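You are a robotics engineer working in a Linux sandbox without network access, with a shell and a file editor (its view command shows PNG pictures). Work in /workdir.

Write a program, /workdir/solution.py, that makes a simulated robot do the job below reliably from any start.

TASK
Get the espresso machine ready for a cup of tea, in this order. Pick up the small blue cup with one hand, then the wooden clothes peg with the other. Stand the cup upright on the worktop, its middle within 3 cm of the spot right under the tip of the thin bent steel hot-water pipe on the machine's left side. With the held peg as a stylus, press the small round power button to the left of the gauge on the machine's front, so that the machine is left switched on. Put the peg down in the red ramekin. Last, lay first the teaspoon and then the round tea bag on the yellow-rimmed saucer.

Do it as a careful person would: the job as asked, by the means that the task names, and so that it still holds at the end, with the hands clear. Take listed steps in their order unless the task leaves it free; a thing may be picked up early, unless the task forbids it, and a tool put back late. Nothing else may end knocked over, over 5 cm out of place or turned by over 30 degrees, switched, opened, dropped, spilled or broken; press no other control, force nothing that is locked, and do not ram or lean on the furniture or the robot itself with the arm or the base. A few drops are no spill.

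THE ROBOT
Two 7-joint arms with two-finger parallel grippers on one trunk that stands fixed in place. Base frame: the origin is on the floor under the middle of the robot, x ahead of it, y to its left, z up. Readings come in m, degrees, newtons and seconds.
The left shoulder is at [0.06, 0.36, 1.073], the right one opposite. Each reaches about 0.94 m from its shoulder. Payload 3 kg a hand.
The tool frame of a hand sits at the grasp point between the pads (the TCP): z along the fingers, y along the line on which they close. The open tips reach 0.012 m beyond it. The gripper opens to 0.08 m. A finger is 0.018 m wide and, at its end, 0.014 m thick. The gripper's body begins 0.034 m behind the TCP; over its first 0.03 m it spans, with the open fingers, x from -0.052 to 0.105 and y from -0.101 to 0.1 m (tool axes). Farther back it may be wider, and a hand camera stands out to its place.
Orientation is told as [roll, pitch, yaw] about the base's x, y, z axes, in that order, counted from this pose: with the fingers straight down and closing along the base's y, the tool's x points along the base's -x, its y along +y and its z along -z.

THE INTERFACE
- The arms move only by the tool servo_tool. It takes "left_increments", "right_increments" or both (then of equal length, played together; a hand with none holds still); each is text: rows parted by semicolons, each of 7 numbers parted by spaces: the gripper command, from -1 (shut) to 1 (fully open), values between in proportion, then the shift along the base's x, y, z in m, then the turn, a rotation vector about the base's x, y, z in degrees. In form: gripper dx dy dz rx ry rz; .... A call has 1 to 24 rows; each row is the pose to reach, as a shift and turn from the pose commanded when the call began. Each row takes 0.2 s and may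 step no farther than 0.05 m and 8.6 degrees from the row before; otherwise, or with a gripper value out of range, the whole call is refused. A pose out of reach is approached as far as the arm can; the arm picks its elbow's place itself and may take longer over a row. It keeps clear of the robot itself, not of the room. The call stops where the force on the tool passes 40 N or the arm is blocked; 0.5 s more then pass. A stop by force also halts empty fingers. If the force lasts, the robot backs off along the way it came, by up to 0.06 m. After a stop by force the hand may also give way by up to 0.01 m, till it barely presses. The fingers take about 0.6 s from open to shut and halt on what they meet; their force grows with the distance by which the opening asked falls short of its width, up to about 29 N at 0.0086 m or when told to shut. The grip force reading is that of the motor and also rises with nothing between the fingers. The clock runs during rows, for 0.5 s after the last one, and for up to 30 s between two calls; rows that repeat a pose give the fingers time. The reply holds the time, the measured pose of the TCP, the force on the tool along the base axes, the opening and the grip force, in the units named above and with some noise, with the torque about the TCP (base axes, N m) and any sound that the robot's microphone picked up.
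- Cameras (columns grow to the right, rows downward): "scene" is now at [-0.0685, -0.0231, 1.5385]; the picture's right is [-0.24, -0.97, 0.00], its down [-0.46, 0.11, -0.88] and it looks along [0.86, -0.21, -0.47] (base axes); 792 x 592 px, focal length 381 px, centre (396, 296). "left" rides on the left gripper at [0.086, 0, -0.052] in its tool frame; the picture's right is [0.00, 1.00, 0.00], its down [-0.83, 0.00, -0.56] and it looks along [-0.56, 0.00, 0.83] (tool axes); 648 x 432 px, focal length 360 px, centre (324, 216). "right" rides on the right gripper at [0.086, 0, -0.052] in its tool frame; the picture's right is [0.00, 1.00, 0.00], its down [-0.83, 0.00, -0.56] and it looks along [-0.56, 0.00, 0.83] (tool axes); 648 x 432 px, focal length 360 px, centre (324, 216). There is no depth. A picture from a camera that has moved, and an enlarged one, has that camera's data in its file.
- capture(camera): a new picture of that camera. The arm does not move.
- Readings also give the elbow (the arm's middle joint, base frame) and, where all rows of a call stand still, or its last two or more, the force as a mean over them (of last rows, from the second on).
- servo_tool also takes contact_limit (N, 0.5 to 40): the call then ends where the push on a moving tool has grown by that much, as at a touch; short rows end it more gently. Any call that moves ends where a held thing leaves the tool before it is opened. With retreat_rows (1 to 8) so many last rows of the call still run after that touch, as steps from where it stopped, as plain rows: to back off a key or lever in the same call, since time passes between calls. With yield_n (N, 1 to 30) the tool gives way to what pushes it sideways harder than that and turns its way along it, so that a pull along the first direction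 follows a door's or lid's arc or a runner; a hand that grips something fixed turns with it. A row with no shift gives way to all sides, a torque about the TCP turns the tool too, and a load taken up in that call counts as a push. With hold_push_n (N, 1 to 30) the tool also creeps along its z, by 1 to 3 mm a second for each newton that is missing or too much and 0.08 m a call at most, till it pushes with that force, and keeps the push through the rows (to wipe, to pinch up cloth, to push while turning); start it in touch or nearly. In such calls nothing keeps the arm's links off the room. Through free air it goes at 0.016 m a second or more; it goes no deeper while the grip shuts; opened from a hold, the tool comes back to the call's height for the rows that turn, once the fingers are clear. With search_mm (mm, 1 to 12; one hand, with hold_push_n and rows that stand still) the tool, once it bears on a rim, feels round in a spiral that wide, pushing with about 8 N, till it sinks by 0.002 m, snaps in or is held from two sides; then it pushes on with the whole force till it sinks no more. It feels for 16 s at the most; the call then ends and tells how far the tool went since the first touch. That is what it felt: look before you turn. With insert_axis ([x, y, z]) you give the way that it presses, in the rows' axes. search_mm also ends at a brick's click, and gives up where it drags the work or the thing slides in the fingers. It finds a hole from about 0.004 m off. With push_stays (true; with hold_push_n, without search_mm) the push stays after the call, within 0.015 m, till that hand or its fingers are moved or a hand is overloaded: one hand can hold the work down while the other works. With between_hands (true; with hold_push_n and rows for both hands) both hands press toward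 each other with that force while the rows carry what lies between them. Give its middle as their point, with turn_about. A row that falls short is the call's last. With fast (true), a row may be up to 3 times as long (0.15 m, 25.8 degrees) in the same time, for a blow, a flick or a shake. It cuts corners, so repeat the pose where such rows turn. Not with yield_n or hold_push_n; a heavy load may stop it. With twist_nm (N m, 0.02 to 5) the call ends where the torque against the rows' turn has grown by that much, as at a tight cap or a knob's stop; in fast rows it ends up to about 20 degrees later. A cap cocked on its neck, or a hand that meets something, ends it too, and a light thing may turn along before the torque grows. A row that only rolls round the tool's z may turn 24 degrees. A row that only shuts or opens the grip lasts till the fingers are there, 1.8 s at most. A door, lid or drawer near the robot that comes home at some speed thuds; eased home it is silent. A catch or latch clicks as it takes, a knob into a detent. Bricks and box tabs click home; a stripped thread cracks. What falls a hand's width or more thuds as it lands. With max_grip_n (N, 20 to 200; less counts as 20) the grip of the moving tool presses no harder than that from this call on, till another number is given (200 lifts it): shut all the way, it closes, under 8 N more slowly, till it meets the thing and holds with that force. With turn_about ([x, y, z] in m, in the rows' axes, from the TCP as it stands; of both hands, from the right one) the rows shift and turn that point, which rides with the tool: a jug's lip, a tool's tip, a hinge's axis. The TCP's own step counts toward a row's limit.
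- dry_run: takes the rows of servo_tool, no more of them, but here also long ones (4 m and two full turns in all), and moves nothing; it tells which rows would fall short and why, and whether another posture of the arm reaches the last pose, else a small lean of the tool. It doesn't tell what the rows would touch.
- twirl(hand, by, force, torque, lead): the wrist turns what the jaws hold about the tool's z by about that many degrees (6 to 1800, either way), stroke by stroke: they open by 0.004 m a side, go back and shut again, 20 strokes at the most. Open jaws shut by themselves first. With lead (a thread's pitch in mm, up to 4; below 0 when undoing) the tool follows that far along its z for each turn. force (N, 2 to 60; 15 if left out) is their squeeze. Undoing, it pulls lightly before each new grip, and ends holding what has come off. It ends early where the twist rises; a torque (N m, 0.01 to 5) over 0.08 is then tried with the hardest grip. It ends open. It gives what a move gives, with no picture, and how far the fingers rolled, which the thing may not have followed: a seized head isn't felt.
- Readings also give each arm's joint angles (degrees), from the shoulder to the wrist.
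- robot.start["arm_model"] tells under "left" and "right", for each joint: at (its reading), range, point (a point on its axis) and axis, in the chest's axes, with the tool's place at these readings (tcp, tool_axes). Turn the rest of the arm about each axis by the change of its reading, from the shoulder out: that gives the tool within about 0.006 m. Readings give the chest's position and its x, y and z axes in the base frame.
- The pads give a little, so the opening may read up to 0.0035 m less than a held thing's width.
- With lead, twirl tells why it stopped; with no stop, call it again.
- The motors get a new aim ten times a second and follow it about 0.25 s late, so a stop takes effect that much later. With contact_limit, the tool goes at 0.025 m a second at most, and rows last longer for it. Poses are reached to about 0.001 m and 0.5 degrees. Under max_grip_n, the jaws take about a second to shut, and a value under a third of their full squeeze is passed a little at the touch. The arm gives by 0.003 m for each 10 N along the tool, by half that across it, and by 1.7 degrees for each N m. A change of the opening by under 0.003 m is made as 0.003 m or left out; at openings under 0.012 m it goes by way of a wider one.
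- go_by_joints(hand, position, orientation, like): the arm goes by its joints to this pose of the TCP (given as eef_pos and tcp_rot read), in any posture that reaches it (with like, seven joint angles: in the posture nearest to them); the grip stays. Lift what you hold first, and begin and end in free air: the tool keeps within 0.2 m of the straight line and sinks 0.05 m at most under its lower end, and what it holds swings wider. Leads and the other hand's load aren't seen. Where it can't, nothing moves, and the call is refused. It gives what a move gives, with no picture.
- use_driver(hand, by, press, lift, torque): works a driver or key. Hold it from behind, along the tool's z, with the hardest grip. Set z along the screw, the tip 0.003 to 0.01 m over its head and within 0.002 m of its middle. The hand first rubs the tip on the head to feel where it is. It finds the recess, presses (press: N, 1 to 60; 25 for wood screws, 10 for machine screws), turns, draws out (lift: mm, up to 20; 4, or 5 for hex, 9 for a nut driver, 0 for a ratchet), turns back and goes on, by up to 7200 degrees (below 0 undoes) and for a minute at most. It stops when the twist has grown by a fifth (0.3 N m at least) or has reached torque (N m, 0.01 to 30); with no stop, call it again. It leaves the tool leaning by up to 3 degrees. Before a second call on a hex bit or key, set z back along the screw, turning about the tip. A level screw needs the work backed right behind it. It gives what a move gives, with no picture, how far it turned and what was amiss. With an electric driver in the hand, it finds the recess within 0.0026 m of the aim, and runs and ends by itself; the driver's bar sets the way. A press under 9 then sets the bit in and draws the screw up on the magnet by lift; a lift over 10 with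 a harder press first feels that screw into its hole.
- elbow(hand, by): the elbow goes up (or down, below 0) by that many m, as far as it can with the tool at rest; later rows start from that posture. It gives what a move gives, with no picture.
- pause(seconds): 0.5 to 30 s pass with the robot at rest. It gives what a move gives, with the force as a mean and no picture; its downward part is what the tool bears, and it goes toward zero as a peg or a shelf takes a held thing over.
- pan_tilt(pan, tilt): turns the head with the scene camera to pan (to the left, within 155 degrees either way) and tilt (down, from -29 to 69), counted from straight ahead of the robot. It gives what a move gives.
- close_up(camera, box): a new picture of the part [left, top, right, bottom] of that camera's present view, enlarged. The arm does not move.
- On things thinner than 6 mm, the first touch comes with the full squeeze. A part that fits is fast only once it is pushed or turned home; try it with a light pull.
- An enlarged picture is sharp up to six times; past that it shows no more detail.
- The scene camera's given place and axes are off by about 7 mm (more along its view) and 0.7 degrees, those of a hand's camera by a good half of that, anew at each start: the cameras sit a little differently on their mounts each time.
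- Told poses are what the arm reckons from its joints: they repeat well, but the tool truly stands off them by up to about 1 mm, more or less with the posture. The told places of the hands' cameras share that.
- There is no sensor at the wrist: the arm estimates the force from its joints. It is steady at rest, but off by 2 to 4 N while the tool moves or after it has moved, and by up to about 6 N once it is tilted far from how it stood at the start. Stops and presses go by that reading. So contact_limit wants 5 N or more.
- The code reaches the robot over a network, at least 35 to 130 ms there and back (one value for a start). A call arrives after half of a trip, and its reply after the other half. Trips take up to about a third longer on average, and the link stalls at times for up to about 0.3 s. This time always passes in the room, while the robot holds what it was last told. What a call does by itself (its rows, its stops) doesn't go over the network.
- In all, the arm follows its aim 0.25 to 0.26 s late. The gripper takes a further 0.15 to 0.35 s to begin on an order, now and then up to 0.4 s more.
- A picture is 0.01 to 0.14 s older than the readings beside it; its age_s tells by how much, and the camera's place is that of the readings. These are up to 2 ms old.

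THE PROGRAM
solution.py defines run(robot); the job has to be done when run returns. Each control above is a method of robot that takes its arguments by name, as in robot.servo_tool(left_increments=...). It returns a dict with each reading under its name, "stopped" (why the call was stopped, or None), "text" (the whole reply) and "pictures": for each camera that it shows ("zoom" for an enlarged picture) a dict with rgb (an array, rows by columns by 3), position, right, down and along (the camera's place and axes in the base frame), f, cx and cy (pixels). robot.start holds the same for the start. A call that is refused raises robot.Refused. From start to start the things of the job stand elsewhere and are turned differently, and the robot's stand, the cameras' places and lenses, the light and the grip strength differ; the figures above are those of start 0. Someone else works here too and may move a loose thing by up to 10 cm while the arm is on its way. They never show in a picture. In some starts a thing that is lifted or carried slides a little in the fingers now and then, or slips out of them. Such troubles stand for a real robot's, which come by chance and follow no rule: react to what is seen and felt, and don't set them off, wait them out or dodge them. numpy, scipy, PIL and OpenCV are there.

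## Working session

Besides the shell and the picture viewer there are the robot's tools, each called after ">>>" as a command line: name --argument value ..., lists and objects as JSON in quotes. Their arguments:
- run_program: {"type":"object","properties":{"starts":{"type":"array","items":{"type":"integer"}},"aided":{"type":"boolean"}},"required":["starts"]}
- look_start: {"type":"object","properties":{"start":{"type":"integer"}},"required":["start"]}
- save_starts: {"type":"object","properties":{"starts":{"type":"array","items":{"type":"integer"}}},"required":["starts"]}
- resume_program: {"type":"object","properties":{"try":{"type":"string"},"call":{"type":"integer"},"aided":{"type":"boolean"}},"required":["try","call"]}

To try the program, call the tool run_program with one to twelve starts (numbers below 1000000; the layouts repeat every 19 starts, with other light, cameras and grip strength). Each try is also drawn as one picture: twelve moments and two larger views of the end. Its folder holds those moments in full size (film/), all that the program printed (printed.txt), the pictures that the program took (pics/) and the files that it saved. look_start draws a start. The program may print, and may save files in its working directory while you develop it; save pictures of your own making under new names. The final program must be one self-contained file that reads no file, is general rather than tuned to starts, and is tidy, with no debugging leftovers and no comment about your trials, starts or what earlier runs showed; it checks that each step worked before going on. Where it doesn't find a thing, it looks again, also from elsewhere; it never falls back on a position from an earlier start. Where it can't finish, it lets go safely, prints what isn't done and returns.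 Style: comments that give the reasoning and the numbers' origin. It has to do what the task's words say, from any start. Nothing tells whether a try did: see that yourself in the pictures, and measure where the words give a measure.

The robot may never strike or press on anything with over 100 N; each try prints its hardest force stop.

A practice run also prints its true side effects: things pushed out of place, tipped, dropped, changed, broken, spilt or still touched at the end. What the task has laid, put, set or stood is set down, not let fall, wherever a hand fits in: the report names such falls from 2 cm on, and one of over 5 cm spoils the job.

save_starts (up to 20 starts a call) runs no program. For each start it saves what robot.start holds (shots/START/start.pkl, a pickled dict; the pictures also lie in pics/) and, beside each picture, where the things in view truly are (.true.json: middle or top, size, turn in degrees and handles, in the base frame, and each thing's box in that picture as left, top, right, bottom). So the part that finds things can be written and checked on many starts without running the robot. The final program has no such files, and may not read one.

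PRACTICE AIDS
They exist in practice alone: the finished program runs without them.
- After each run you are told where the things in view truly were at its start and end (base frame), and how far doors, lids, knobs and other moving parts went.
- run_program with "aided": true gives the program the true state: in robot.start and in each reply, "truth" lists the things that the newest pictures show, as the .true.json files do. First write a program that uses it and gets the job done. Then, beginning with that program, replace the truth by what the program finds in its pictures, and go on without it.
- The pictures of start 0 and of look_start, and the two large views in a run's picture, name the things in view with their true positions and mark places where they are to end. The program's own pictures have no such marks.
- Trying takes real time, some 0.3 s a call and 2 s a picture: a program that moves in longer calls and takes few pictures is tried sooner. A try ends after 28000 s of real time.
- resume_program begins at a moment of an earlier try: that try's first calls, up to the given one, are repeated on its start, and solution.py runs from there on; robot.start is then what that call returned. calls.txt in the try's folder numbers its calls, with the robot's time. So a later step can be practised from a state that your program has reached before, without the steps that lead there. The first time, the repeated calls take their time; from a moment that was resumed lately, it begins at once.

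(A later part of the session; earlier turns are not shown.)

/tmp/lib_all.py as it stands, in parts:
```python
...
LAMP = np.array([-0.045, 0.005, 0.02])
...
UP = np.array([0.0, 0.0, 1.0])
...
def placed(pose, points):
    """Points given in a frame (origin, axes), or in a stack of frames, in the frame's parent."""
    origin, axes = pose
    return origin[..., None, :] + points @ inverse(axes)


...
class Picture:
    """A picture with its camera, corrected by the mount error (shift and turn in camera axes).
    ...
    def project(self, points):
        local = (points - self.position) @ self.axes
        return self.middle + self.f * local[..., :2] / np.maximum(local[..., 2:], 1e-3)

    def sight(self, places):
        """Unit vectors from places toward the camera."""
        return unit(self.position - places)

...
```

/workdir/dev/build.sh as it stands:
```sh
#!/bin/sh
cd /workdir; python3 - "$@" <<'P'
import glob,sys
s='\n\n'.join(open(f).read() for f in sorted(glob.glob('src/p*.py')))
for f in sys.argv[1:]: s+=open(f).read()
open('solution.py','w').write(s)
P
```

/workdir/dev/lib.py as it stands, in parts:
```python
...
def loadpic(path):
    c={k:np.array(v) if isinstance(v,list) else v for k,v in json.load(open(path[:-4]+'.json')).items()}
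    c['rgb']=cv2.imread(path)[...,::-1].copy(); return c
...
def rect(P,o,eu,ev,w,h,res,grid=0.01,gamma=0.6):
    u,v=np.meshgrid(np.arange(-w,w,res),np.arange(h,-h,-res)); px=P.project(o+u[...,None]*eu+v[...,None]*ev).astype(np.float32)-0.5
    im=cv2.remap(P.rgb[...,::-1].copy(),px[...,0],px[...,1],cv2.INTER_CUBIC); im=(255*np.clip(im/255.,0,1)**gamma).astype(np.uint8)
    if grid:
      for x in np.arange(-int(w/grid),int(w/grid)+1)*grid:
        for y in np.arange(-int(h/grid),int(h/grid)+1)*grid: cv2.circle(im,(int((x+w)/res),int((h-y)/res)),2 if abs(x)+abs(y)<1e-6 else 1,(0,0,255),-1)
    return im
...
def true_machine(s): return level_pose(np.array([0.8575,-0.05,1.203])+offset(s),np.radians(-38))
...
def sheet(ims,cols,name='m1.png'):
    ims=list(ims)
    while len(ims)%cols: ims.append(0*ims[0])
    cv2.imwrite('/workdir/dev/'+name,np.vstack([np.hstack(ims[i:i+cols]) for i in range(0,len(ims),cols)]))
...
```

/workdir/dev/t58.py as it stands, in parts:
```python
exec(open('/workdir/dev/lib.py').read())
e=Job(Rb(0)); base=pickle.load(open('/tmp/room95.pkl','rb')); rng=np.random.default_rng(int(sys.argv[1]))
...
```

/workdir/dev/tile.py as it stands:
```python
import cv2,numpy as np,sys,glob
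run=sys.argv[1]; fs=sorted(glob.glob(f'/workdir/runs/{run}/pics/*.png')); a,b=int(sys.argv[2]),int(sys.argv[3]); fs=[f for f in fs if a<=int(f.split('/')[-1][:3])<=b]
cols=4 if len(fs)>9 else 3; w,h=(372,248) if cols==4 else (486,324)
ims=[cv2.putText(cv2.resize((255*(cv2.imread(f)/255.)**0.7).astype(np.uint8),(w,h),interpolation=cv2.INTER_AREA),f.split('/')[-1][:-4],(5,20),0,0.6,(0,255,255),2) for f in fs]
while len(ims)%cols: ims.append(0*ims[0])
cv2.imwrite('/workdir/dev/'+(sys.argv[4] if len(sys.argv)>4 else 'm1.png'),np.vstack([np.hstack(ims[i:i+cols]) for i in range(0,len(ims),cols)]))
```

```bash
cd /workdir; grep -c "plan right draw the spoon clear" runs/027_*/log.txt; sh dev/build.sh; wc -l solution.py; awk 'length>120' solution.py; python -m pyflakes solution.py 2>&1 | head; python -c "import solution"; grep -nE "truth|pickle|open\(|Logged" solution.py; diff /tmp/final_v2.py solution.py; cp solution.py /tmp/final_v3.py; rm -rf /tmp/src_v7; cp -r src /tmp/src_v7
```

```text
runs/027_start0/log.txt:1
runs/027_start1/log.txt:1
runs/027_start22/log.txt:0
runs/027_start45/log.txt:1
runs/027_start52/log.txt:0
runs/027_start8/log.txt:1
1942 solution.py
python3.13: No module named pyflakes
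1184,1188c1184,1187
<     near, shape, way_out = ("worktop", name, *supports), SHAPES[name], room.way_out(name)
<     extra = loaded(opening, name, (hold[0] + way_out @ R, hold[1]))
<     # A thing that already lies close to another can't be asked to keep more distance than it has.
<     gap = (distance(room.all_but(near), placed((place + way_out, axes), shape[:, :3])) - shape[:, 3]).min()
<     extra[:, -len(shape):, 3] -= max(0, 2 * LEAST_GAP - gap)
---
>     near, shape, extra = ("worktop", name, *supports), SHAPES[name], loaded(opening, name, hold)
>     # A part that already lies close to another thing can't be asked to keep more distance than it has.
>     gaps = distance(room.all_but(near), placed((place, axes), shape[:, :3])) - shape[:, 3]
>     extra[:, -len(shape):, 3] -= np.maximum(0, 2 * LEAST_GAP - gaps)
1220,1222c1219,1220
<     they go across the bowl, 0.043 by 0.027 m, which is round enough to be taken as it lies. A spoon
<     that was gripped before may lie upside down, its neck flat on the ground: then the fingers go
<     right down, to bowl and neck by turns."""
---
>     they go across the bowl, 0.043 by 0.027 m. A spoon that was gripped before may lie upside down,
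>     its neck flat on the ground: then the fingers go right down, to bowl and neck by turns."""
1227c1225
<     leg, cost = pinch(room, "spoon", np.where(by_bowl, SPOON_BOWL, along), skew * ~by_bowl, R, opening, over * arch)
---
>     leg, cost = pinch(room, "spoon", np.where(by_bowl, SPOON_BOWL, along), skew, R, opening, over * arch)
1231a1230,1242
> @choices(ANY_WAY, (-0.5, 0.5), (-0.06, 0.056), ANY_WAY)
> def drag_spoon(room, azimuth, tilt, along, way):
>     """Where the spoon lies along the saucer's rim, the fingers fit round it only askew, and shutting
>     them would swing it into the saucer. So the shut fingertips bear on it, rather on its bowl, and
>     draw it to where there is room: by 0.06 m, twice what an open finger needs."""
>     none = 0 * tilt
>     leg, _ = pinch(room, "spoon", along, none, leaning(azimuth, tilt, none, none), 0.0)
>     end = shifted(leg.poses[0], 0.06 * heading(way))[1]
>     crowded = 6 * dislike(distance(room.all_but(["worktop", "spoon"]), end[0]) - 0.03, 0.03)
>     cost = crowded + room.risk("spoon", end[0]) + 2 * tilt ** 2 + 60 * np.abs(along - SPOON_BOWL)
>     return leg._replace(poses=[end, *leg.poses]), cost
> 
> 
1652c1663
<         place beside it 0.3 at most."""
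---
>         place beside it seldom over 0.3."""
1658,1659c1669,1670
<         """Measures a thing again from close by; if it isn't seen, its place is forgotten. Too little
<         may show for that of a holder, or of a thing that has fallen: these only have to fit."""
---
>         """Measures a thing again from close by; if it isn't seen, its place is forgotten. Where too
>         little of it shows for that, as may well be with a thing that has fallen, it only has to fit."""
1663c1674
<         elif name not in self.glance(picture, name) and not (name in PROFILES and self.fits(picture, name)):
---
>         elif name not in self.glance(picture, name) and not self.fits(picture, name):
1719a1731,1733
> 
>         def look(plan):
>             self.confirm(self.view(arm), name)
1721,1722c1735,1740
<         leg = self.approach(arm, propose, [motion.bounds for motion in motions], f"take the {name}",
<                             lambda plan: self.confirm(self.view(arm), name))
---
>         try:
>             leg = self.approach(arm, propose, [motion.bounds for motion in motions], f"take the {name}", look)
>         except NoWay:
>             if name == "spoon" and PROFILES.keys().isdisjoint(room.supports(name)):     # a holder would go along
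>                 self.free_spoon(arm, look)
>             raise
1739a1758,1767
> 
>     def free_spoon(self, arm, look):
>         """Draws the spoon out of a tight place for the next try, with a push that the force reading
>         can still tell from none."""
>         leg = self.approach(arm, lambda *choice: [drag_spoon(self.room, *choice)], [drag_spoon.bounds],
>                             "draw the spoon clear", look)
>         self.enter(arm, leg.poses[1:])
>         arm.line(shifted(arm.pose, leg.poses[0][0] - leg.poses[1][0])[1], 0.005, hold_push_n=6)
>         del self.room.things["spoon"]
>         self.back_off(arm)
```

>>> run_program --starts '[103,104,105,106,107,108,109,110,111,112,113,114]'

```text
start 103: the program ran to its end; ended at 167 s after 102 calls; force stops 0; side effects: none; picture: runs/028_start103/film.png
truly, at the start (base frame, m): espresso cup middle [0.665, 0.058, 0.949], turned 0.0 degrees; dolly peg middle [0.648, 0.21, 0.926], turned -121.0 degrees; hot water spout spot top [0.777, 0.166, 0.92], turned 0.0 degrees; espresso power button middle [0.824, 0.08, 1.203], slid to -0.0 (shut 0.0, open 0.003); ramekin middle [0.526, 0.163, 0.943], turned 96.0 degrees; teaspoon middle [0.763, -0.133, 0.927], turned 105.0 degrees; saucer middle [0.553, -0.149, 0.929], turned -82.0 degrees; tea bag middle [0.56, -0.02, 0.925]; fridge door middle [0.511, 0.674, 1.486], turned to 0.0 degrees (shut 0.0, open 100.0)
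truly, at the end (base frame, m): espresso cup middle [0.781, 0.169, 0.949], turned 30.0 degrees; dolly peg middle [0.511, 0.162, 0.959], turned 85.0 degrees; hot water spout spot top [0.777, 0.166, 0.92], turned 0.0 degrees; espresso power button middle [0.824, 0.08, 1.203], slid to -0.0 (shut 0.0, open 0.003); ramekin middle [0.526, 0.163, 0.943], turned 96.0 degrees; teaspoon middle [0.575, -0.145, 0.94], turned 159.0 degrees; saucer middle [0.553, -0.149, 0.929], turned -82.0 degrees; tea bag middle [0.548, -0.179, 0.933]
truly, parts that move: espresso power button slides from 0 (shut) to 3 (open) mm: -0 at the start, -0 to 2.3 on the way, -0 at the end; fridge door turns from 0 (shut) to 100 (open) degrees: 0 at the start, 0 to 0 on the way, 0 at the end; brew button slides from 0 (shut) to 3 (open) mm: -0 at the start, -0 to -0 on the way, -0 at the end; hot water dial turns from 0 (shut) to 90 (open) degrees: 0 at the start, 0 to 0 on the way, 0 at the end; group head clamp slides from 0 (shut) to 9 (open) mm: 0 at the start, 0 to 0 on the way, 0 at the end; kettle lid turns from 0 (shut) to 82 (open) degrees: -0 at the start, -0 to -0 on the way, -0 at the end; kettle switch turns from 0 (shut) to 14 (open) degrees: 0 at the start, 0 to 0 on the way, 0 at the end; cutlery top drawer slides from 0 (shut) to 420 (open) mm: 0 at the start, 0 to 0 on the way, 0 at the end
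All done.

start 104: the program ran to its end; ended at 186 s after 115 calls; force stops 0; side effects: none; picture: runs/028_start104/film.png
truly, at the start (base frame, m): espresso cup middle [0.786, -0.218, 0.949], turned 0.0 degrees; dolly peg middle [0.734, 0.217, 0.926], turned 163.0 degrees; hot water spout spot top [0.827, 0.116, 0.92], turned 0.0 degrees; espresso power button middle [0.874, 0.03, 1.203], slid to -0.0 (shut 0.0, open 0.003); ramekin middle [0.572, 0.146, 0.943], turned 87.0 degrees; teaspoon middle [0.816, -0.141, 0.927], turned -176.0 degrees; saucer middle [0.64, -0.18, 0.929], turned 0.0 degrees; tea bag middle [0.61, -0.07, 0.925]; hot water dial middle [0.891, 0.13, 1.203], turned to 0.0 degrees (shut 0.0, open 90.0); fridge door middle [0.561, 0.624, 1.486], turned to 0.0 degrees (shut 0.0, open 100.0)
truly, at the end (base frame, m): espresso cup middle [0.831, 0.125, 0.949], turned 59.0 degrees; dolly peg middle [0.559, 0.137, 0.96], turned 119.0 degrees; hot water spout spot top [0.827, 0.116, 0.92], turned 0.0 degrees; espresso power button middle [0.874, 0.03, 1.203], slid to -0.0 (shut 0.0, open 0.003); ramekin middle [0.572, 0.146, 0.943], turned 87.0 degrees; teaspoon middle [0.633, -0.184, 0.94], turned 143.0 degrees; saucer middle [0.61, -0.184, 0.929], turned 0.0 degrees; tea bag middle [0.596, -0.211, 0.933]
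truly, parts that move: espresso power button slides from 0 (shut) to 3 (open) mm: -0 at the start, -0 to 3 on the way, -0 at the end; hot water dial turns from 0 (shut) to 90 (open) degrees: 0 at the start, 0 to 0 on the way, 0 at the end; fridge door turns from 0 (shut) to 100 (open) degrees: 0 at the start, 0 to 0 on the way, 0 at the end; brew button slides from 0 (shut) to 3 (open) mm: -0 at the start, -0 to -0 on the way, -0 at the end; group head clamp slides from 0 (shut) to 9 (open) mm: 0 at the start, 0 to 0 on the way, 0 at the end; kettle lid turns from 0 (shut) to 82 (open) degrees: -0 at the start, -0 to -0 on the way, -0 at the end; kettle switch turns from 0 (shut) to 14 (open) degrees: 0 at the start, 0 to 0 on the way, 0 at the end; cutlery top drawer slides from 0 (shut) to 420 (open) mm: 0 at the start, 0 to 0 on the way, 0 at the end
All done.

start 105: the program ran to its end; ended at 176 s after 103 calls; force stops 0; side effects: none; picture: runs/028_start105/film.png
truly, at the start (base frame, m): espresso cup middle [0.719, -0.072, 0.949], turned 0.0 degrees; dolly peg middle [0.683, 0.118, 0.926], turned 17.0 degrees; hot water spout spot top [0.827, 0.066, 0.92], turned 0.0 degrees; espresso power button middle [0.874, -0.02, 1.203], slid to -0.0 (shut 0.0, open 0.003); ramekin middle [0.588, 0.013, 0.943], turned 17.0 degrees; teaspoon middle [0.797, -0.225, 0.927], turned 33.0 degrees; saucer middle [0.64, -0.23, 0.929], turned 0.0 degrees; tea bag middle [0.61, -0.12, 0.925]
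truly, at the end (base frame, m): espresso cup middle [0.828, 0.069, 0.949], turned 21.0 degrees; dolly peg middle [0.578, 0.001, 0.958], turned -39.0 degrees; espresso power button middle [0.874, -0.02, 1.203], slid to -0.0 (shut 0.0, open 0.003); ramekin middle [0.588, 0.013, 0.943], turned 18.0 degrees; teaspoon middle [0.663, -0.223, 0.94], turned 153.0 degrees; saucer middle [0.64, -0.23, 0.929], turned 0.0 degrees; tea bag middle [0.631, -0.251, 0.933]
truly, parts that move: espresso power button slides from 0 (shut) to 3 (open) mm: -0 at the start, -0 to 2.4 on the way, -0 at the end; fridge door turns from 0 (shut) to 100 (open) degrees: 0 at the start, 0 to 0 on the way, 0 at the end; brew button slides from 0 (shut) to 3 (open) mm: -0 at the start, -0 to -0 on the way, -0 at the end; hot water dial turns from 0 (shut) to 90 (open) degrees: 0 at the start, 0 to 0 on the way, 0 at the end; group head clamp slides from 0 (shut) to 9 (open) mm: 0 at the start, 0 to 0 on the way, 0 at the end; kettle lid turns from 0 (shut) to 82 (open) degrees: -0 at the start, -0 to -0 on the way, -0 at the end; cutlery top drawer slides from 0 (shut) to 420 (open) mm: 0 at the start, 0 to 0 on the way, 0 at the end; kettle switch turns from 0 (shut) to 14 (open) degrees: 0 at the start, 0 to 0 on the way, 0 at the end
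All done.

start 106: the program ran to its end; ended at 203 s after 123 calls; force stops 0; side effects: none; picture: runs/028_start106/film.png
truly, at the start (base frame, m): espresso cup middle [0.749, -0.06, 0.949], turned 0.0 degrees; dolly peg middle [0.65, 0.199, 0.926], turned 0.0 degrees; hot water spout spot top [0.827, 0.116, 0.92], turned 0.0 degrees; espresso power button middle [0.874, 0.03, 1.203], slid to -0.0 (shut 0.0, open 0.003); ramekin middle [0.62, 0.07, 0.943], turned 0.0 degrees; teaspoon middle [0.77, -0.19, 0.927], turned 0.0 degrees; saucer middle [0.64, -0.18, 0.929], turned 0.0 degrees; tea bag middle [0.61, -0.07, 0.925]
truly, at the end (base frame, m): espresso cup middle [0.834, 0.123, 0.949], turned 37.0 degrees; dolly peg middle [0.617, 0.049, 0.961], turned -15.0 degrees; hot water spout spot top [0.827, 0.116, 0.92], turned 0.0 degrees; espresso power button middle [0.874, 0.03, 1.203], slid to -0.0 (shut 0.0, open 0.003); ramekin middle [0.62, 0.07, 0.943], turned 0.0 degrees; teaspoon middle [0.655, -0.187, 0.94], turned 147.0 degrees; saucer middle [0.64, -0.18, 0.929], turned 0.0 degrees; tea bag middle [0.625, -0.206, 0.933]
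truly, parts that move: espresso power button slides from 0 (shut) to 3 (open) mm: -0 at the start, -0 to 2.3 on the way, -0 at the end; hot water dial turns from 0 (shut) to 90 (open) degrees: 0 at the start, 0 to 0 on the way, 0 at the end; group head clamp slides from 0 (shut) to 9 (open) mm: 0 at the start, 0 to 0 on the way, 0 at the end; kettle lid turns from 0 (shut) to 82 (open) degrees: -0 at the start, -0 to -0 on the way, -0 at the end; brew button slides from 0 (shut) to 3 (open) mm: -0 at the start, -0 to -0 on the way, -0 at the end; kettle switch turns from 0 (shut) to 14 (open) degrees: 0 at the start, 0 to 0 on the way, 0 at the end; cutlery top drawer slides from 0 (shut) to 420 (open) mm: 0 at the start, 0 to 0 on the way, 0 at the end; far hob knob turns from 0 (shut) to 160 (open) degrees: 0 at the start, 0 to 0 on the way, 0 at the end
Setback: the machine is still off.
All done.

start 107: the program ran to its end; ended at 177 s after 104 calls; force stops 0; side effects: none; picture: runs/028_start107/film.png
truly, at the start (base frame, m): espresso cup middle [0.713, -0.166, 0.949], turned 0.0 degrees; dolly peg middle [0.702, 0.076, 0.926], turned 50.0 degrees; hot water spout spot top [0.827, 0.016, 0.92], turned 0.0 degrees; espresso power button middle [0.874, -0.07, 1.203], slid to -0.0 (shut 0.0, open 0.003); ramekin middle [0.65, -0.038, 0.943], turned -176.0 degrees; teaspoon middle [0.808, -0.266, 0.927], turned 84.0 degrees; saucer middle [0.64, -0.28, 0.929], turned 0.0 degrees; tea bag middle [0.61, -0.17, 0.925]; fridge door middle [0.561, 0.524, 1.486], turned to 0.0 degrees (shut 0.0, open 100.0)
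truly, at the end (base frame, m): espresso cup middle [0.832, 0.021, 0.949], turned 45.0 degrees; dolly peg middle [0.65, -0.056, 0.96], turned 0.0 degrees; hot water spout spot top [0.827, 0.016, 0.92], turned 0.0 degrees; espresso power button middle [0.874, -0.07, 1.203], slid to -0.0 (shut 0.0, open 0.003); ramekin middle [0.65, -0.038, 0.943], turned -176.0 degrees; teaspoon middle [0.663, -0.275, 0.94], turned 152.0 degrees; saucer middle [0.64, -0.28, 0.929], turned 0.0 degrees; tea bag middle [0.63, -0.31, 0.933]; fridge door middle [0.561, 0.524, 1.486], turned to 0.0 degrees (shut 0.0, open 100.0)
truly, parts that move: espresso power button slides from 0 (shut) to 3 (open) mm: -0 at the start, -0 to 3 on the way, -0 at the end; fridge door turns from 0 (shut) to 100 (open) degrees: 0 at the start, 0 to 0 on the way, 0 at the end; hot water dial turns from 0 (shut) to 90 (open) degrees: 0 at the start, 0 to 0 on the way, 0 at the end; group head clamp slides from 0 (shut) to 9 (open) mm: 0 at the start, 0 to 0 on the way, 0 at the end; kettle lid turns from 0 (shut) to 82 (open) degrees: -0 at the start, -0 to -0 on the way, -0 at the end; brew button slides from 0 (shut) to 3 (open) mm: -0 at the start, -0 to -0 on the way, -0 at the end; cutlery top drawer slides from 0 (shut) to 420 (open) mm: 0 at the start, 0 to 0 on the way, 0 at the end; kettle switch turns from 0 (shut) to 14 (open) degrees: 0 at the start, 0 to 0 on the way, 0 at the end
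All done.

start 108: the program ran to its end; ended at 177 s after 104 calls; force stops 0; side effects: none; picture: runs/028_start108/film.png
truly, at the start (base frame, m): espresso cup middle [0.715, -0.063, 0.949], turned 0.0 degrees; dolly peg middle [0.725, 0.162, 0.926], turned -33.0 degrees; hot water spout spot top [0.827, 0.116, 0.92], turned 0.0 degrees; espresso power button middle [0.874, 0.03, 1.203], slid to -0.0 (shut 0.0, open 0.003); ramekin middle [0.601, 0.173, 0.943], turned -44.0 degrees; teaspoon middle [0.77, -0.19, 0.927], turned 0.0 degrees; saucer middle [0.64, -0.18, 0.929], turned 0.0 degrees; tea bag middle [0.61, -0.07, 0.925]; fridge door middle [0.561, 0.624, 1.486], turned to 0.0 degrees (shut 0.0, open 100.0)
truly, at the end (base frame, m): espresso cup middle [0.832, 0.123, 0.949], turned 38.0 degrees; dolly peg middle [0.59, 0.163, 0.958], turned -63.0 degrees; hot water spout spot top [0.827, 0.116, 0.92], turned 0.0 degrees; espresso power button middle [0.874, 0.03, 1.203], slid to -0.0 (shut 0.0, open 0.003); ramekin middle [0.601, 0.173, 0.943], turned -44.0 degrees; teaspoon middle [0.658, -0.183, 0.94], turned 152.0 degrees; saucer middle [0.64, -0.18, 0.929], turned 0.0 degrees; tea bag middle [0.627, -0.202, 0.933]
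truly, parts that move: espresso power button slides from 0 (shut) to 3 (open) mm: -0 at the start, -0 to 3 on the way, -0 at the end; fridge door turns from 0 (shut) to 100 (open) degrees: 0 at the start, 0 to 0 on the way, 0 at the end; brew button slides from 0 (shut) to 3 (open) mm: -0 at the start, -0 to -0 on the way, -0 at the end; hot water dial turns from 0 (shut) to 90 (open) degrees: 0 at the start, 0 to 0 on the way, 0 at the end; group head clamp slides from 0 (shut) to 9 (open) mm: 0 at the start, 0 to 0 on the way, 0 at the end; kettle lid turns from 0 (shut) to 82 (open) degrees: -0 at the start, -0 to -0 on the way, -0 at the end; kettle switch turns from 0 (shut) to 14 (open) degrees: 0 at the start, 0 to 0 on the way, 0 at the end; cutlery top drawer slides from 0 (shut) to 420 (open) mm: 0 at the start, 0 to 0 on the way, 0 at the end
All done.

start 109: the program ran to its end; ended at 191 s after 109 calls; force stops 0; side effects: none; picture: runs/028_start109/film.png
truly, at the start (base frame, m): espresso cup middle [0.71, -0.056, 0.949], turned 0.0 degrees; dolly peg middle [0.724, 0.131, 0.926], turned -47.0 degrees; hot water spout spot top [0.827, 0.116, 0.92], turned 0.0 degrees; espresso power button middle [0.874, 0.03, 1.203], slid to -0.0 (shut 0.0, open 0.003); ramekin middle [0.617, 0.212, 0.943], turned 82.0 degrees; teaspoon middle [0.764, -0.152, 0.927], turned 35.0 degrees; saucer middle [0.597, -0.205, 0.929], turned 9.0 degrees; tea bag middle [0.61, -0.07, 0.925]; fridge door middle [0.561, 0.624, 1.486], turned to 0.0 degrees (shut 0.0, open 100.0); hot water dial middle [0.891, 0.13, 1.203], turned to 0.0 degrees (shut 0.0, open 90.0)
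truly, at the end (base frame, m): espresso cup middle [0.832, 0.123, 0.949], turned 44.0 degrees; dolly peg middle [0.61, 0.196, 0.959], turned -28.0 degrees; hot water spout spot top [0.827, 0.116, 0.92], turned 0.0 degrees; espresso power button middle [0.874, 0.03, 1.203], slid to -0.0 (shut 0.0, open 0.003); ramekin middle [0.617, 0.211, 0.943], turned 82.0 degrees; teaspoon middle [0.619, -0.199, 0.94], turned 156.0 degrees; saucer middle [0.597, -0.205, 0.929], turned 9.0 degrees; tea bag middle [0.588, -0.231, 0.933]
truly, parts that move: espresso power button slides from 0 (shut) to 3 (open) mm: -0 at the start, -0 to 2.9 on the way, -0 at the end; fridge door turns from 0 (shut) to 100 (open) degrees: 0 at the start, 0 to 0 on the way, 0 at the end; hot water dial turns from 0 (shut) to 90 (open) degrees: 0 at the start, 0 to 0 on the way, 0 at the end; group head clamp slides from 0 (shut) to 9 (open) mm: 0 at the start, 0 to 0 on the way, 0 at the end; kettle lid turns from 0 (shut) to 82 (open) degrees: -0 at the start, -0 to -0 on the way, -0 at the end; brew button slides from 0 (shut) to 3 (open) mm: -0 at the start, -0 to -0 on the way, -0 at the end; kettle switch turns from 0 (shut) to 14 (open) degrees: 0 at the start, 0 to 0 on the way, 0 at the end; cutlery top drawer slides from 0 (shut) to 420 (open) mm: 0 at the start, 0 to 0 on the way, 0 at the end
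All done.

start 110: the program ran to its end; ended at 176 s after 105 calls; force stops 0; side effects: none; picture: runs/028_start110/film.png
truly, at the start (base frame, m): espresso cup middle [0.684, 0.091, 0.949], turned 0.0 degrees; dolly peg middle [0.694, 0.229, 0.926], turned 122.0 degrees; hot water spout spot top [0.777, 0.166, 0.92], turned 0.0 degrees; espresso power button middle [0.824, 0.08, 1.203], slid to -0.0 (shut 0.0, open 0.003); ramekin middle [0.554, 0.174, 0.943], turned -112.0 degrees; teaspoon middle [0.749, -0.08, 0.927], turned -145.0 degrees; saucer middle [0.59, -0.13, 0.929], turned 0.0 degrees; tea bag middle [0.56, -0.02, 0.925]; fridge door middle [0.511, 0.674, 1.486], turned to 0.0 degrees (shut 0.0, open 100.0)
truly, at the end (base frame, m): espresso cup middle [0.777, 0.167, 0.949], turned 15.0 degrees; dolly peg middle [0.541, 0.169, 0.959], turned 106.0 degrees; hot water spout spot top [0.777, 0.166, 0.92], turned 0.0 degrees; ramekin middle [0.554, 0.174, 0.943], turned -112.0 degrees; teaspoon middle [0.612, -0.123, 0.94], turned 154.0 degrees; saucer middle [0.59, -0.13, 0.929], turned 0.0 degrees; tea bag middle [0.578, -0.158, 0.933]
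truly, parts that move: espresso power button slides from 0 (shut) to 3 (open) mm: -0 at the start, -0 to 1.5 on the way, -0 at the end; fridge door turns from 0 (shut) to 100 (open) degrees: 0 at the start, 0 to 0 on the way, 0 at the end; brew button slides from 0 (shut) to 3 (open) mm: -0 at the start, -0 to -0 on the way, -0 at the end; hot water dial turns from 0 (shut) to 90 (open) degrees: 0 at the start, 0 to 0 on the way, 0 at the end; group head clamp slides from 0 (shut) to 9 (open) mm: 0 at the start, 0 to 0 on the way, 0 at the end; kettle lid turns from 0 (shut) to 82 (open) degrees: -0 at the start, -0 to -0 on the way, -0 at the end; kettle switch turns from 0 (shut) to 14 (open) degrees: 0 at the start, 0 to 0 on the way, 0 at the end; cutlery top drawer slides from 0 (shut) to 420 (open) mm: 0 at the start, 0 to 0 on the way, 0 at the end
All done.

start 111: the program ran to its end; ended at 199 s after 115 calls; force stops 0; side effects: none; picture: runs/028_start111/film.png
truly, at the start (base frame, m): espresso cup middle [0.727, -0.153, 0.949], turned 0.0 degrees; dolly peg middle [0.64, 0.119, 0.926], turned 44.0 degrees; hot water spout spot top [0.777, 0.066, 0.92], turned 0.0 degrees; espresso power button middle [0.824, -0.02, 1.203], slid to -0.0 (shut 0.0, open 0.003); ramekin middle [0.651, -0.042, 0.943], turned -33.0 degrees; teaspoon middle [0.766, -0.287, 0.927], turned 177.0 degrees; saucer middle [0.59, -0.23, 0.929], turned 0.0 degrees; tea bag middle [0.56, -0.12, 0.925]; hot water dial middle [0.841, 0.08, 1.203], turned to 0.0 degrees (shut 0.0, open 90.0); fridge door middle [0.511, 0.574, 1.486], turned to 0.0 degrees (shut 0.0, open 100.0)
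truly, at the end (base frame, m): espresso cup middle [0.777, 0.07, 0.949], turned 40.0 degrees; dolly peg middle [0.657, -0.059, 0.959], turned 28.0 degrees; espresso power button middle [0.824, -0.02, 1.203], slid to -0.0 (shut 0.0, open 0.003); ramekin middle [0.651, -0.042, 0.943], turned -33.0 degrees; teaspoon middle [0.594, -0.252, 0.941], turned 160.0 degrees; saucer middle [0.59, -0.23, 0.929], turned 0.0 degrees; tea bag middle [0.609, -0.211, 0.933]; fridge door middle [0.511, 0.574, 1.486], turned to 0.0 degrees (shut 0.0, open 100.0)
truly, parts that move: espresso power button slides from 0 (shut) to 3 (open) mm: -0 at the start, -0 to 2.8 on the way, -0 at the end; hot water dial turns from 0 (shut) to 90 (open) degrees: 0 at the start, 0 to 0 on the way, 0 at the end; fridge door turns from 0 (shut) to 100 (open) degrees: 0 at the start, 0 to 0 on the way, 0 at the end; group head clamp slides from 0 (shut) to 9 (open) mm: 0 at the start, 0 to 0 on the way, 0 at the end; kettle lid turns from 0 (shut) to 82 (open) degrees: -0 at the start, -0 to -0 on the way, -0 at the end; brew button slides from 0 (shut) to 3 (open) mm: -0 at the start, -0 to -0 on the way, -0 at the end; kettle switch turns from 0 (shut) to 14 (open) degrees: 0 at the start, 0 to 0 on the way, 0 at the end; cutlery top drawer slides from 0 (shut) to 420 (open) mm: 0 at the start, 0 to 0 on the way, 0 at the end
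Setback: the spoon slipped out of the fingers.
All done.

start 112: the program ran to its end; ended at 197 s after 115 calls; force stops 0; side effects: none; picture: runs/028_start112/film.png
truly, at the start (base frame, m): espresso cup middle [0.75, -0.281, 0.949], turned 0.0 degrees; dolly peg middle [0.619, 0.164, 0.926], turned 34.0 degrees; hot water spout spot top [0.777, 0.066, 0.92], turned 0.0 degrees; espresso power button middle [0.824, -0.02, 1.203], slid to -0.0 (shut 0.0, open 0.003); ramekin middle [0.638, -0.08, 0.943], turned 144.0 degrees; teaspoon middle [0.759, -0.215, 0.927], turned -172.0 degrees; saucer middle [0.59, -0.23, 0.929], turned 0.0 degrees; tea bag middle [0.56, -0.12, 0.925]; hot water dial middle [0.841, 0.08, 1.203], turned to 0.0 degrees (shut 0.0, open 90.0)
truly, at the end (base frame, m): espresso cup middle [0.777, 0.073, 0.949], turned 55.0 degrees; dolly peg middle [0.629, -0.094, 0.959], turned -27.0 degrees; hot water spout spot top [0.777, 0.066, 0.92], turned 0.0 degrees; espresso power button middle [0.824, -0.02, 1.203], slid to -0.0 (shut 0.0, open 0.003); ramekin middle [0.638, -0.08, 0.943], turned 143.0 degrees; teaspoon middle [0.561, -0.24, 0.94], turned 53.0 degrees; saucer middle [0.59, -0.23, 0.929], turned 0.0 degrees; tea bag middle [0.61, -0.248, 0.933]; fridge door middle [0.511, 0.574, 1.486], turned to 0.0 degrees (shut 0.0, open 100.0)
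truly, parts that move: espresso power button slides from 0 (shut) to 3 (open) mm: -0 at the start, -0 to 3 on the way, -0 at the end; hot water dial turns from 0 (shut) to 90 (open) degrees: 0 at the start, 0 to 0 on the way, 0 at the end; fridge door turns from 0 (shut) to 100 (open) degrees: 0 at the start, 0 to 0 on the way, 0 at the end; brew button slides from 0 (shut) to 3 (open) mm: -0 at the start, -0 to -0 on the way, -0 at the end; group head clamp slides from 0 (shut) to 9 (open) mm: 0 at the start, 0 to 0 on the way, 0 at the end; kettle lid turns from 0 (shut) to 82 (open) degrees: -0 at the start, -0 to -0 on the way, -0 at the end; cutlery top drawer slides from 0 (shut) to 420 (open) mm: 0 at the start, 0 to 0 on the way, 0 at the end; kettle switch turns from 0 (shut) to 14 (open) degrees: 0 at the start, 0 to 0 on the way, 0 at the end
All done.

start 113: the program ran to its end; ended at 216 s after 124 calls; force stops 0; side effects: none; picture: runs/028_start113/film.png
truly, at the start (base frame, m): espresso cup middle [0.708, -0.129, 0.949], turned 0.0 degrees; dolly peg middle [0.636, 0.111, 0.926], turned -157.0 degrees; hot water spout spot top [0.827, 0.016, 0.92], turned 0.0 degrees; espresso power button middle [0.874, -0.07, 1.203], slid to -0.0 (shut 0.0, open 0.003); ramekin middle [0.585, -0.018, 0.943], turned 20.0 degrees; teaspoon middle [0.788, -0.274, 0.927], turned 98.0 degrees; saucer middle [0.606, -0.299, 0.929], turned -174.0 degrees; tea bag middle [0.61, -0.17, 0.925]; fridge door middle [0.561, 0.524, 1.486], turned to 0.0 degrees (shut 0.0, open 100.0)
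truly, at the end (base frame, m): espresso cup middle [0.827, 0.019, 0.949], turned 36.0 degrees; dolly peg middle [0.592, -0.031, 0.959], turned -147.0 degrees; espresso power button middle [0.874, -0.07, 1.203], slid to -0.0 (shut 0.0, open 0.003); ramekin middle [0.585, -0.018, 0.943], turned 19.0 degrees; teaspoon middle [0.626, -0.294, 0.94], turned 155.0 degrees; saucer middle [0.606, -0.299, 0.929], turned -174.0 degrees; tea bag middle [0.598, -0.329, 0.933]; fridge door middle [0.561, 0.524, 1.486], turned to 0.0 degrees (shut 0.0, open 100.0)
truly, parts that move: espresso power button slides from 0 (shut) to 3 (open) mm: -0 at the start, -0 to 3 on the way, -0 at the end; fridge door turns from 0 (shut) to 100 (open) degrees: 0 at the start, 0 to 0 on the way, 0 at the end; hot water dial turns from 0 (shut) to 90 (open) degrees: 0 at the start, 0 to 0 on the way, 0 at the end; group head clamp slides from 0 (shut) to 9 (open) mm: 0 at the start, 0 to 0 on the way, 0 at the end; kettle lid turns from 0 (shut) to 82 (open) degrees: -0 at the start, -0 to -0 on the way, -0 at the end; brew button slides from 0 (shut) to 3 (open) mm: -0 at the start, -0 to -0 on the way, -0 at the end; kettle switch turns from 0 (shut) to 14 (open) degrees: 0 at the start, 0 to 0 on the way, 0 at the end; cutlery top drawer slides from 0 (shut) to 420 (open) mm: 0 at the start, 0 to 0 on the way, 0 at the end
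Setback: the cup slipped out of the fingers.
All done.

start 114: the program ran to its end; ended at 184 s after 112 calls; force stops 0; side effects: none; picture: runs/028_start114/film.png
truly, at the start (base frame, m): espresso cup middle [0.646, -0.104, 0.949], turned 0.0 degrees; dolly peg middle [0.619, 0.163, 0.926], turned 130.0 degrees; hot water spout spot top [0.777, 0.066, 0.92], turned 0.0 degrees; espresso power button middle [0.824, -0.02, 1.203], slid to -0.0 (shut 0.0, open 0.003); ramekin middle [0.646, 0.009, 0.943], turned -2.0 degrees; teaspoon middle [0.725, -0.223, 0.927], turned 96.0 degrees; saucer middle [0.59, -0.23, 0.929], turned 0.0 degrees; tea bag middle [0.56, -0.12, 0.925]; fridge door middle [0.511, 0.574, 1.486], turned to 0.0 degrees (shut 0.0, open 100.0); hot water dial middle [0.841, 0.08, 1.203], turned to 0.0 degrees (shut 0.0, open 90.0)
truly, at the end (base frame, m): espresso cup middle [0.781, 0.068, 0.949], turned -1.0 degrees; dolly peg middle [0.639, -0.003, 0.959], turned 146.0 degrees; espresso power button middle [0.824, -0.02, 1.203], slid to -0.0 (shut 0.0, open 0.003); ramekin middle [0.646, 0.009, 0.943], turned -2.0 degrees; teaspoon middle [0.563, -0.236, 0.94], turned 42.0 degrees; saucer middle [0.59, -0.23, 0.929], turned 0.0 degrees; tea bag middle [0.608, -0.256, 0.933]; fridge door middle [0.511, 0.574, 1.486], turned to 0.0 degrees (shut 0.0, open 100.0)
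truly, parts that move: espresso power button slides from 0 (shut) to 3 (open) mm: -0 at the start, -0 to 3 on the way, -0 at the end; fridge door turns from 0 (shut) to 100 (open) degrees: 0 at the start, 0 to 0 on the way, 0 at the end; hot water dial turns from 0 (shut) to 90 (open) degrees: 0 at the start, 0 to 0 on the way, 0 at the end; brew button slides from 0 (shut) to 3 (open) mm: -0 at the start, -0 to -0 on the way, -0 at the end; group head clamp slides from 0 (shut) to 9 (open) mm: 0 at the start, 0 to 0 on the way, 0 at the end; kettle lid turns from 0 (shut) to 82 (open) degrees: -0 at the start, -0 to -0 on the way, -0 at the end; kettle switch turns from 0 (shut) to 14 (open) degrees: 0 at the start, 0 to 0 on the way, 0 at the end; cutlery top drawer slides from 0 (shut) to 420 (open) mm: 0 at the start, 0 to 0 on the way, 0 at the end
All done.
```

```bash
cd /workdir; cat > dev/lamp28.py <<'E'
exec(open('/workdir/dev/lib.py').read())
tiles=[]
for s in range(103,115):
    m=true_machine(s); L=placed(m,LAMP[None])[0]; got=[]
    for f in sorted(glob.glob(f'/workdir/runs/028_start{s}/pics/*_right.png')):
        P=Picture(loadpic(f),np.zeros(6)); px=P.project(L[None])[0]; sg=P.sight(L)
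        if 15<px[0]<633 and 15<px[1]<417 and sg@P.axes[:,2]<-0.5 and -sg@m[1][:,1]>0.5:
            got.append((f[-13:-10],rect(P,L+0.02*m[1][:,0]-0.012*UP,m[1][:,0],UP,0.05,0.035,0.0005,0,0.8)))
    for n,im in (got[0],got[-1]): tiles.append(cv2.putText(im[:140,:200].copy(),f'{s} #{n}',(3,134),0,0.5,(0,255,255),1))
sheet(tiles,6,'m2.png')
E
python dev/lamp28.py; ls runs/028_start104/pics | grep png | tr '\n' ' '; python dev/tile.py 028_start104 80 999
```

```text
000_left.png 000_right.png 000_scene.png 004_right.png 008_right.png 013_right.png 027_left.png 047_right.png 056_right.png 066_right.png 075_right.png 084_right.png 089_right.png 098_right.png 101_right.png 106_right.png 111_right.png 121_right.png 126_right.png 127_right.png 128_right.png 132_right.png 133_right.png 139_right.png 
```

View /workdir/dev/m2.png

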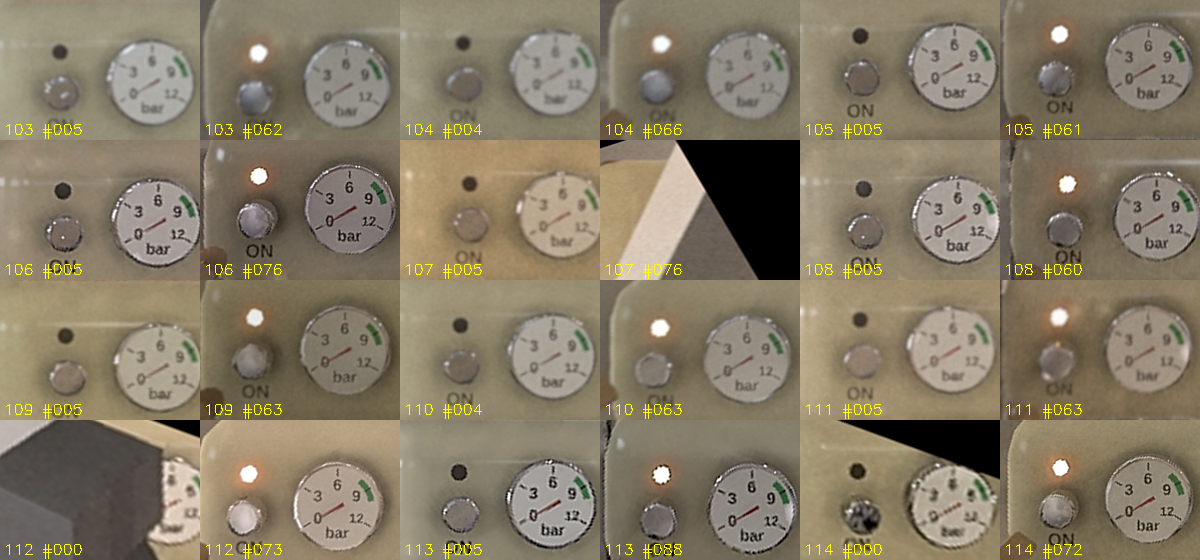

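View /workdir/dev/m1.png

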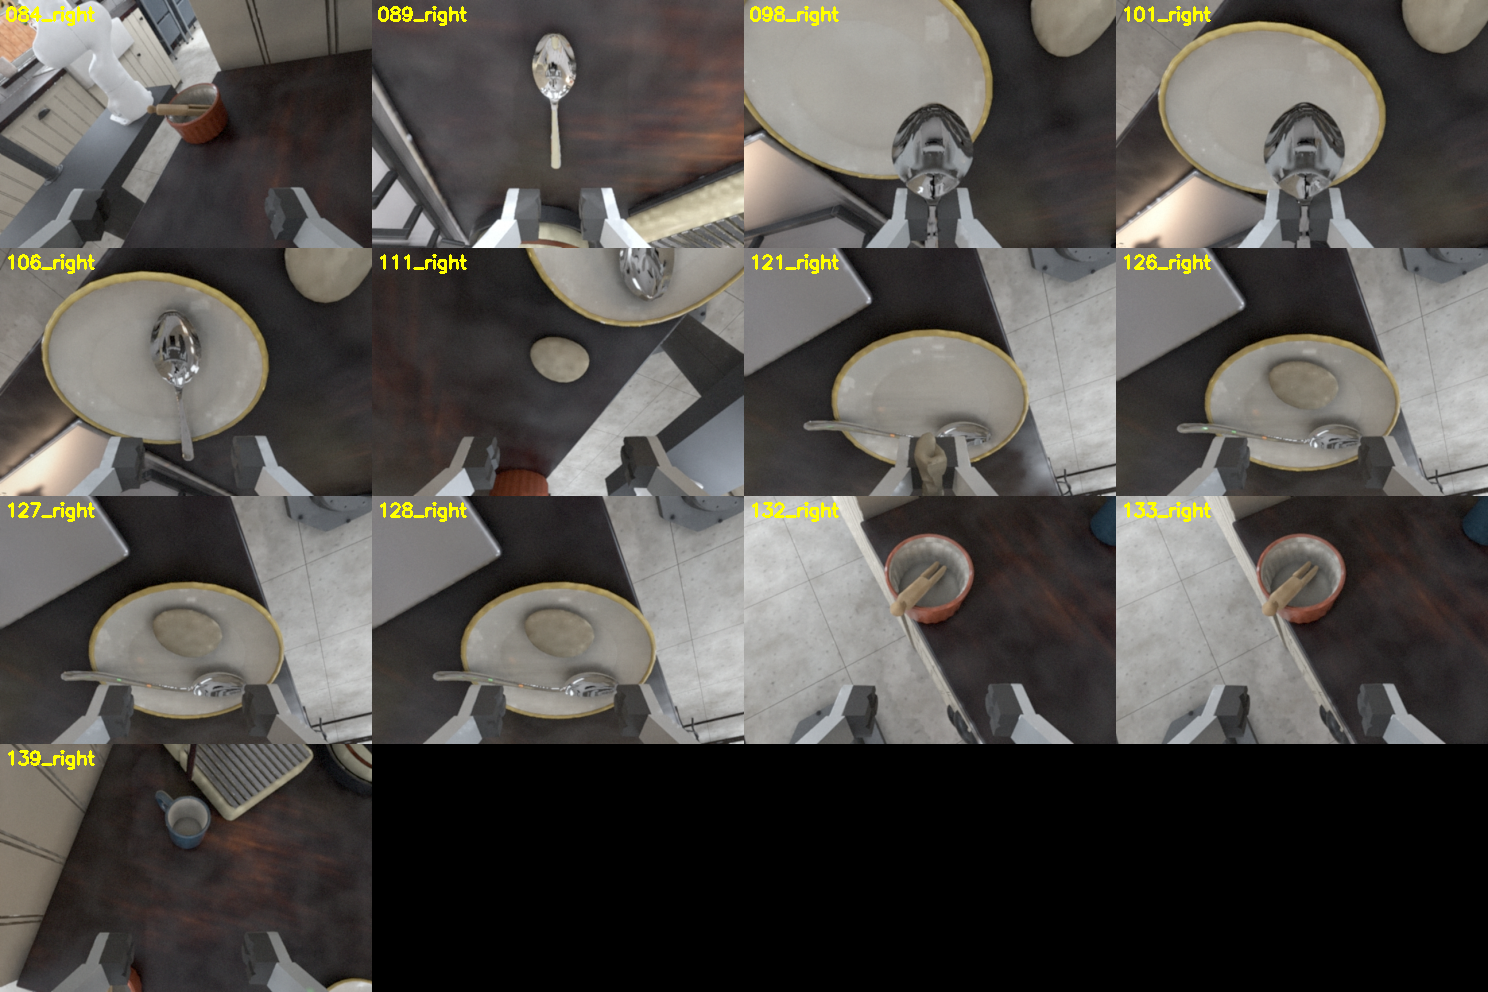

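```bash
cd /workdir; sed -e 's/range(103,115)/(107,)/; s/for n,im in (got\[0\],got\[-1\])/for n,im in got/' dev/lamp28.py > /tmp/l.py; python /tmp/l.py; cmp solution.py runs/028_start107/solution.py && cmp solution.py /tmp/final_v3.py && echo "solution.py is the tested file"
```

```text
solution.py is the tested file
```

View /workdir/dev/m2.png

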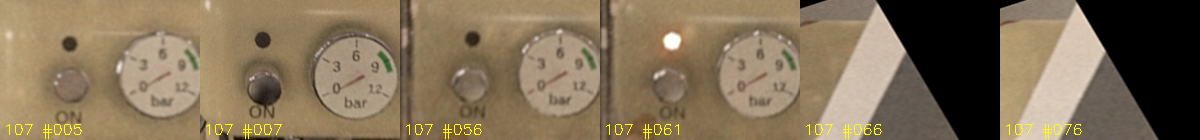

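View /workdir/runs/028_start107/film.png

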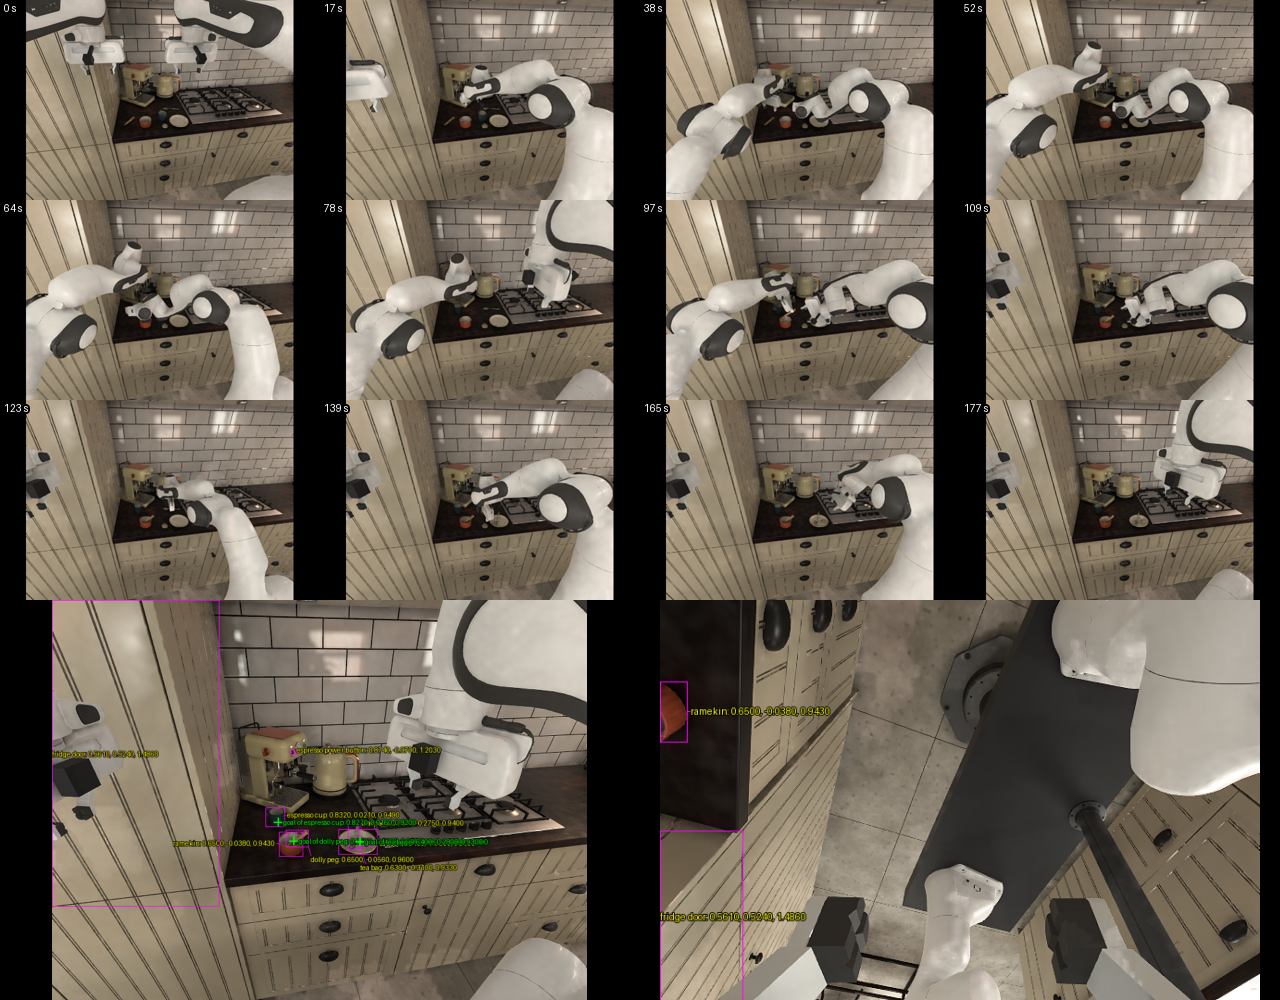

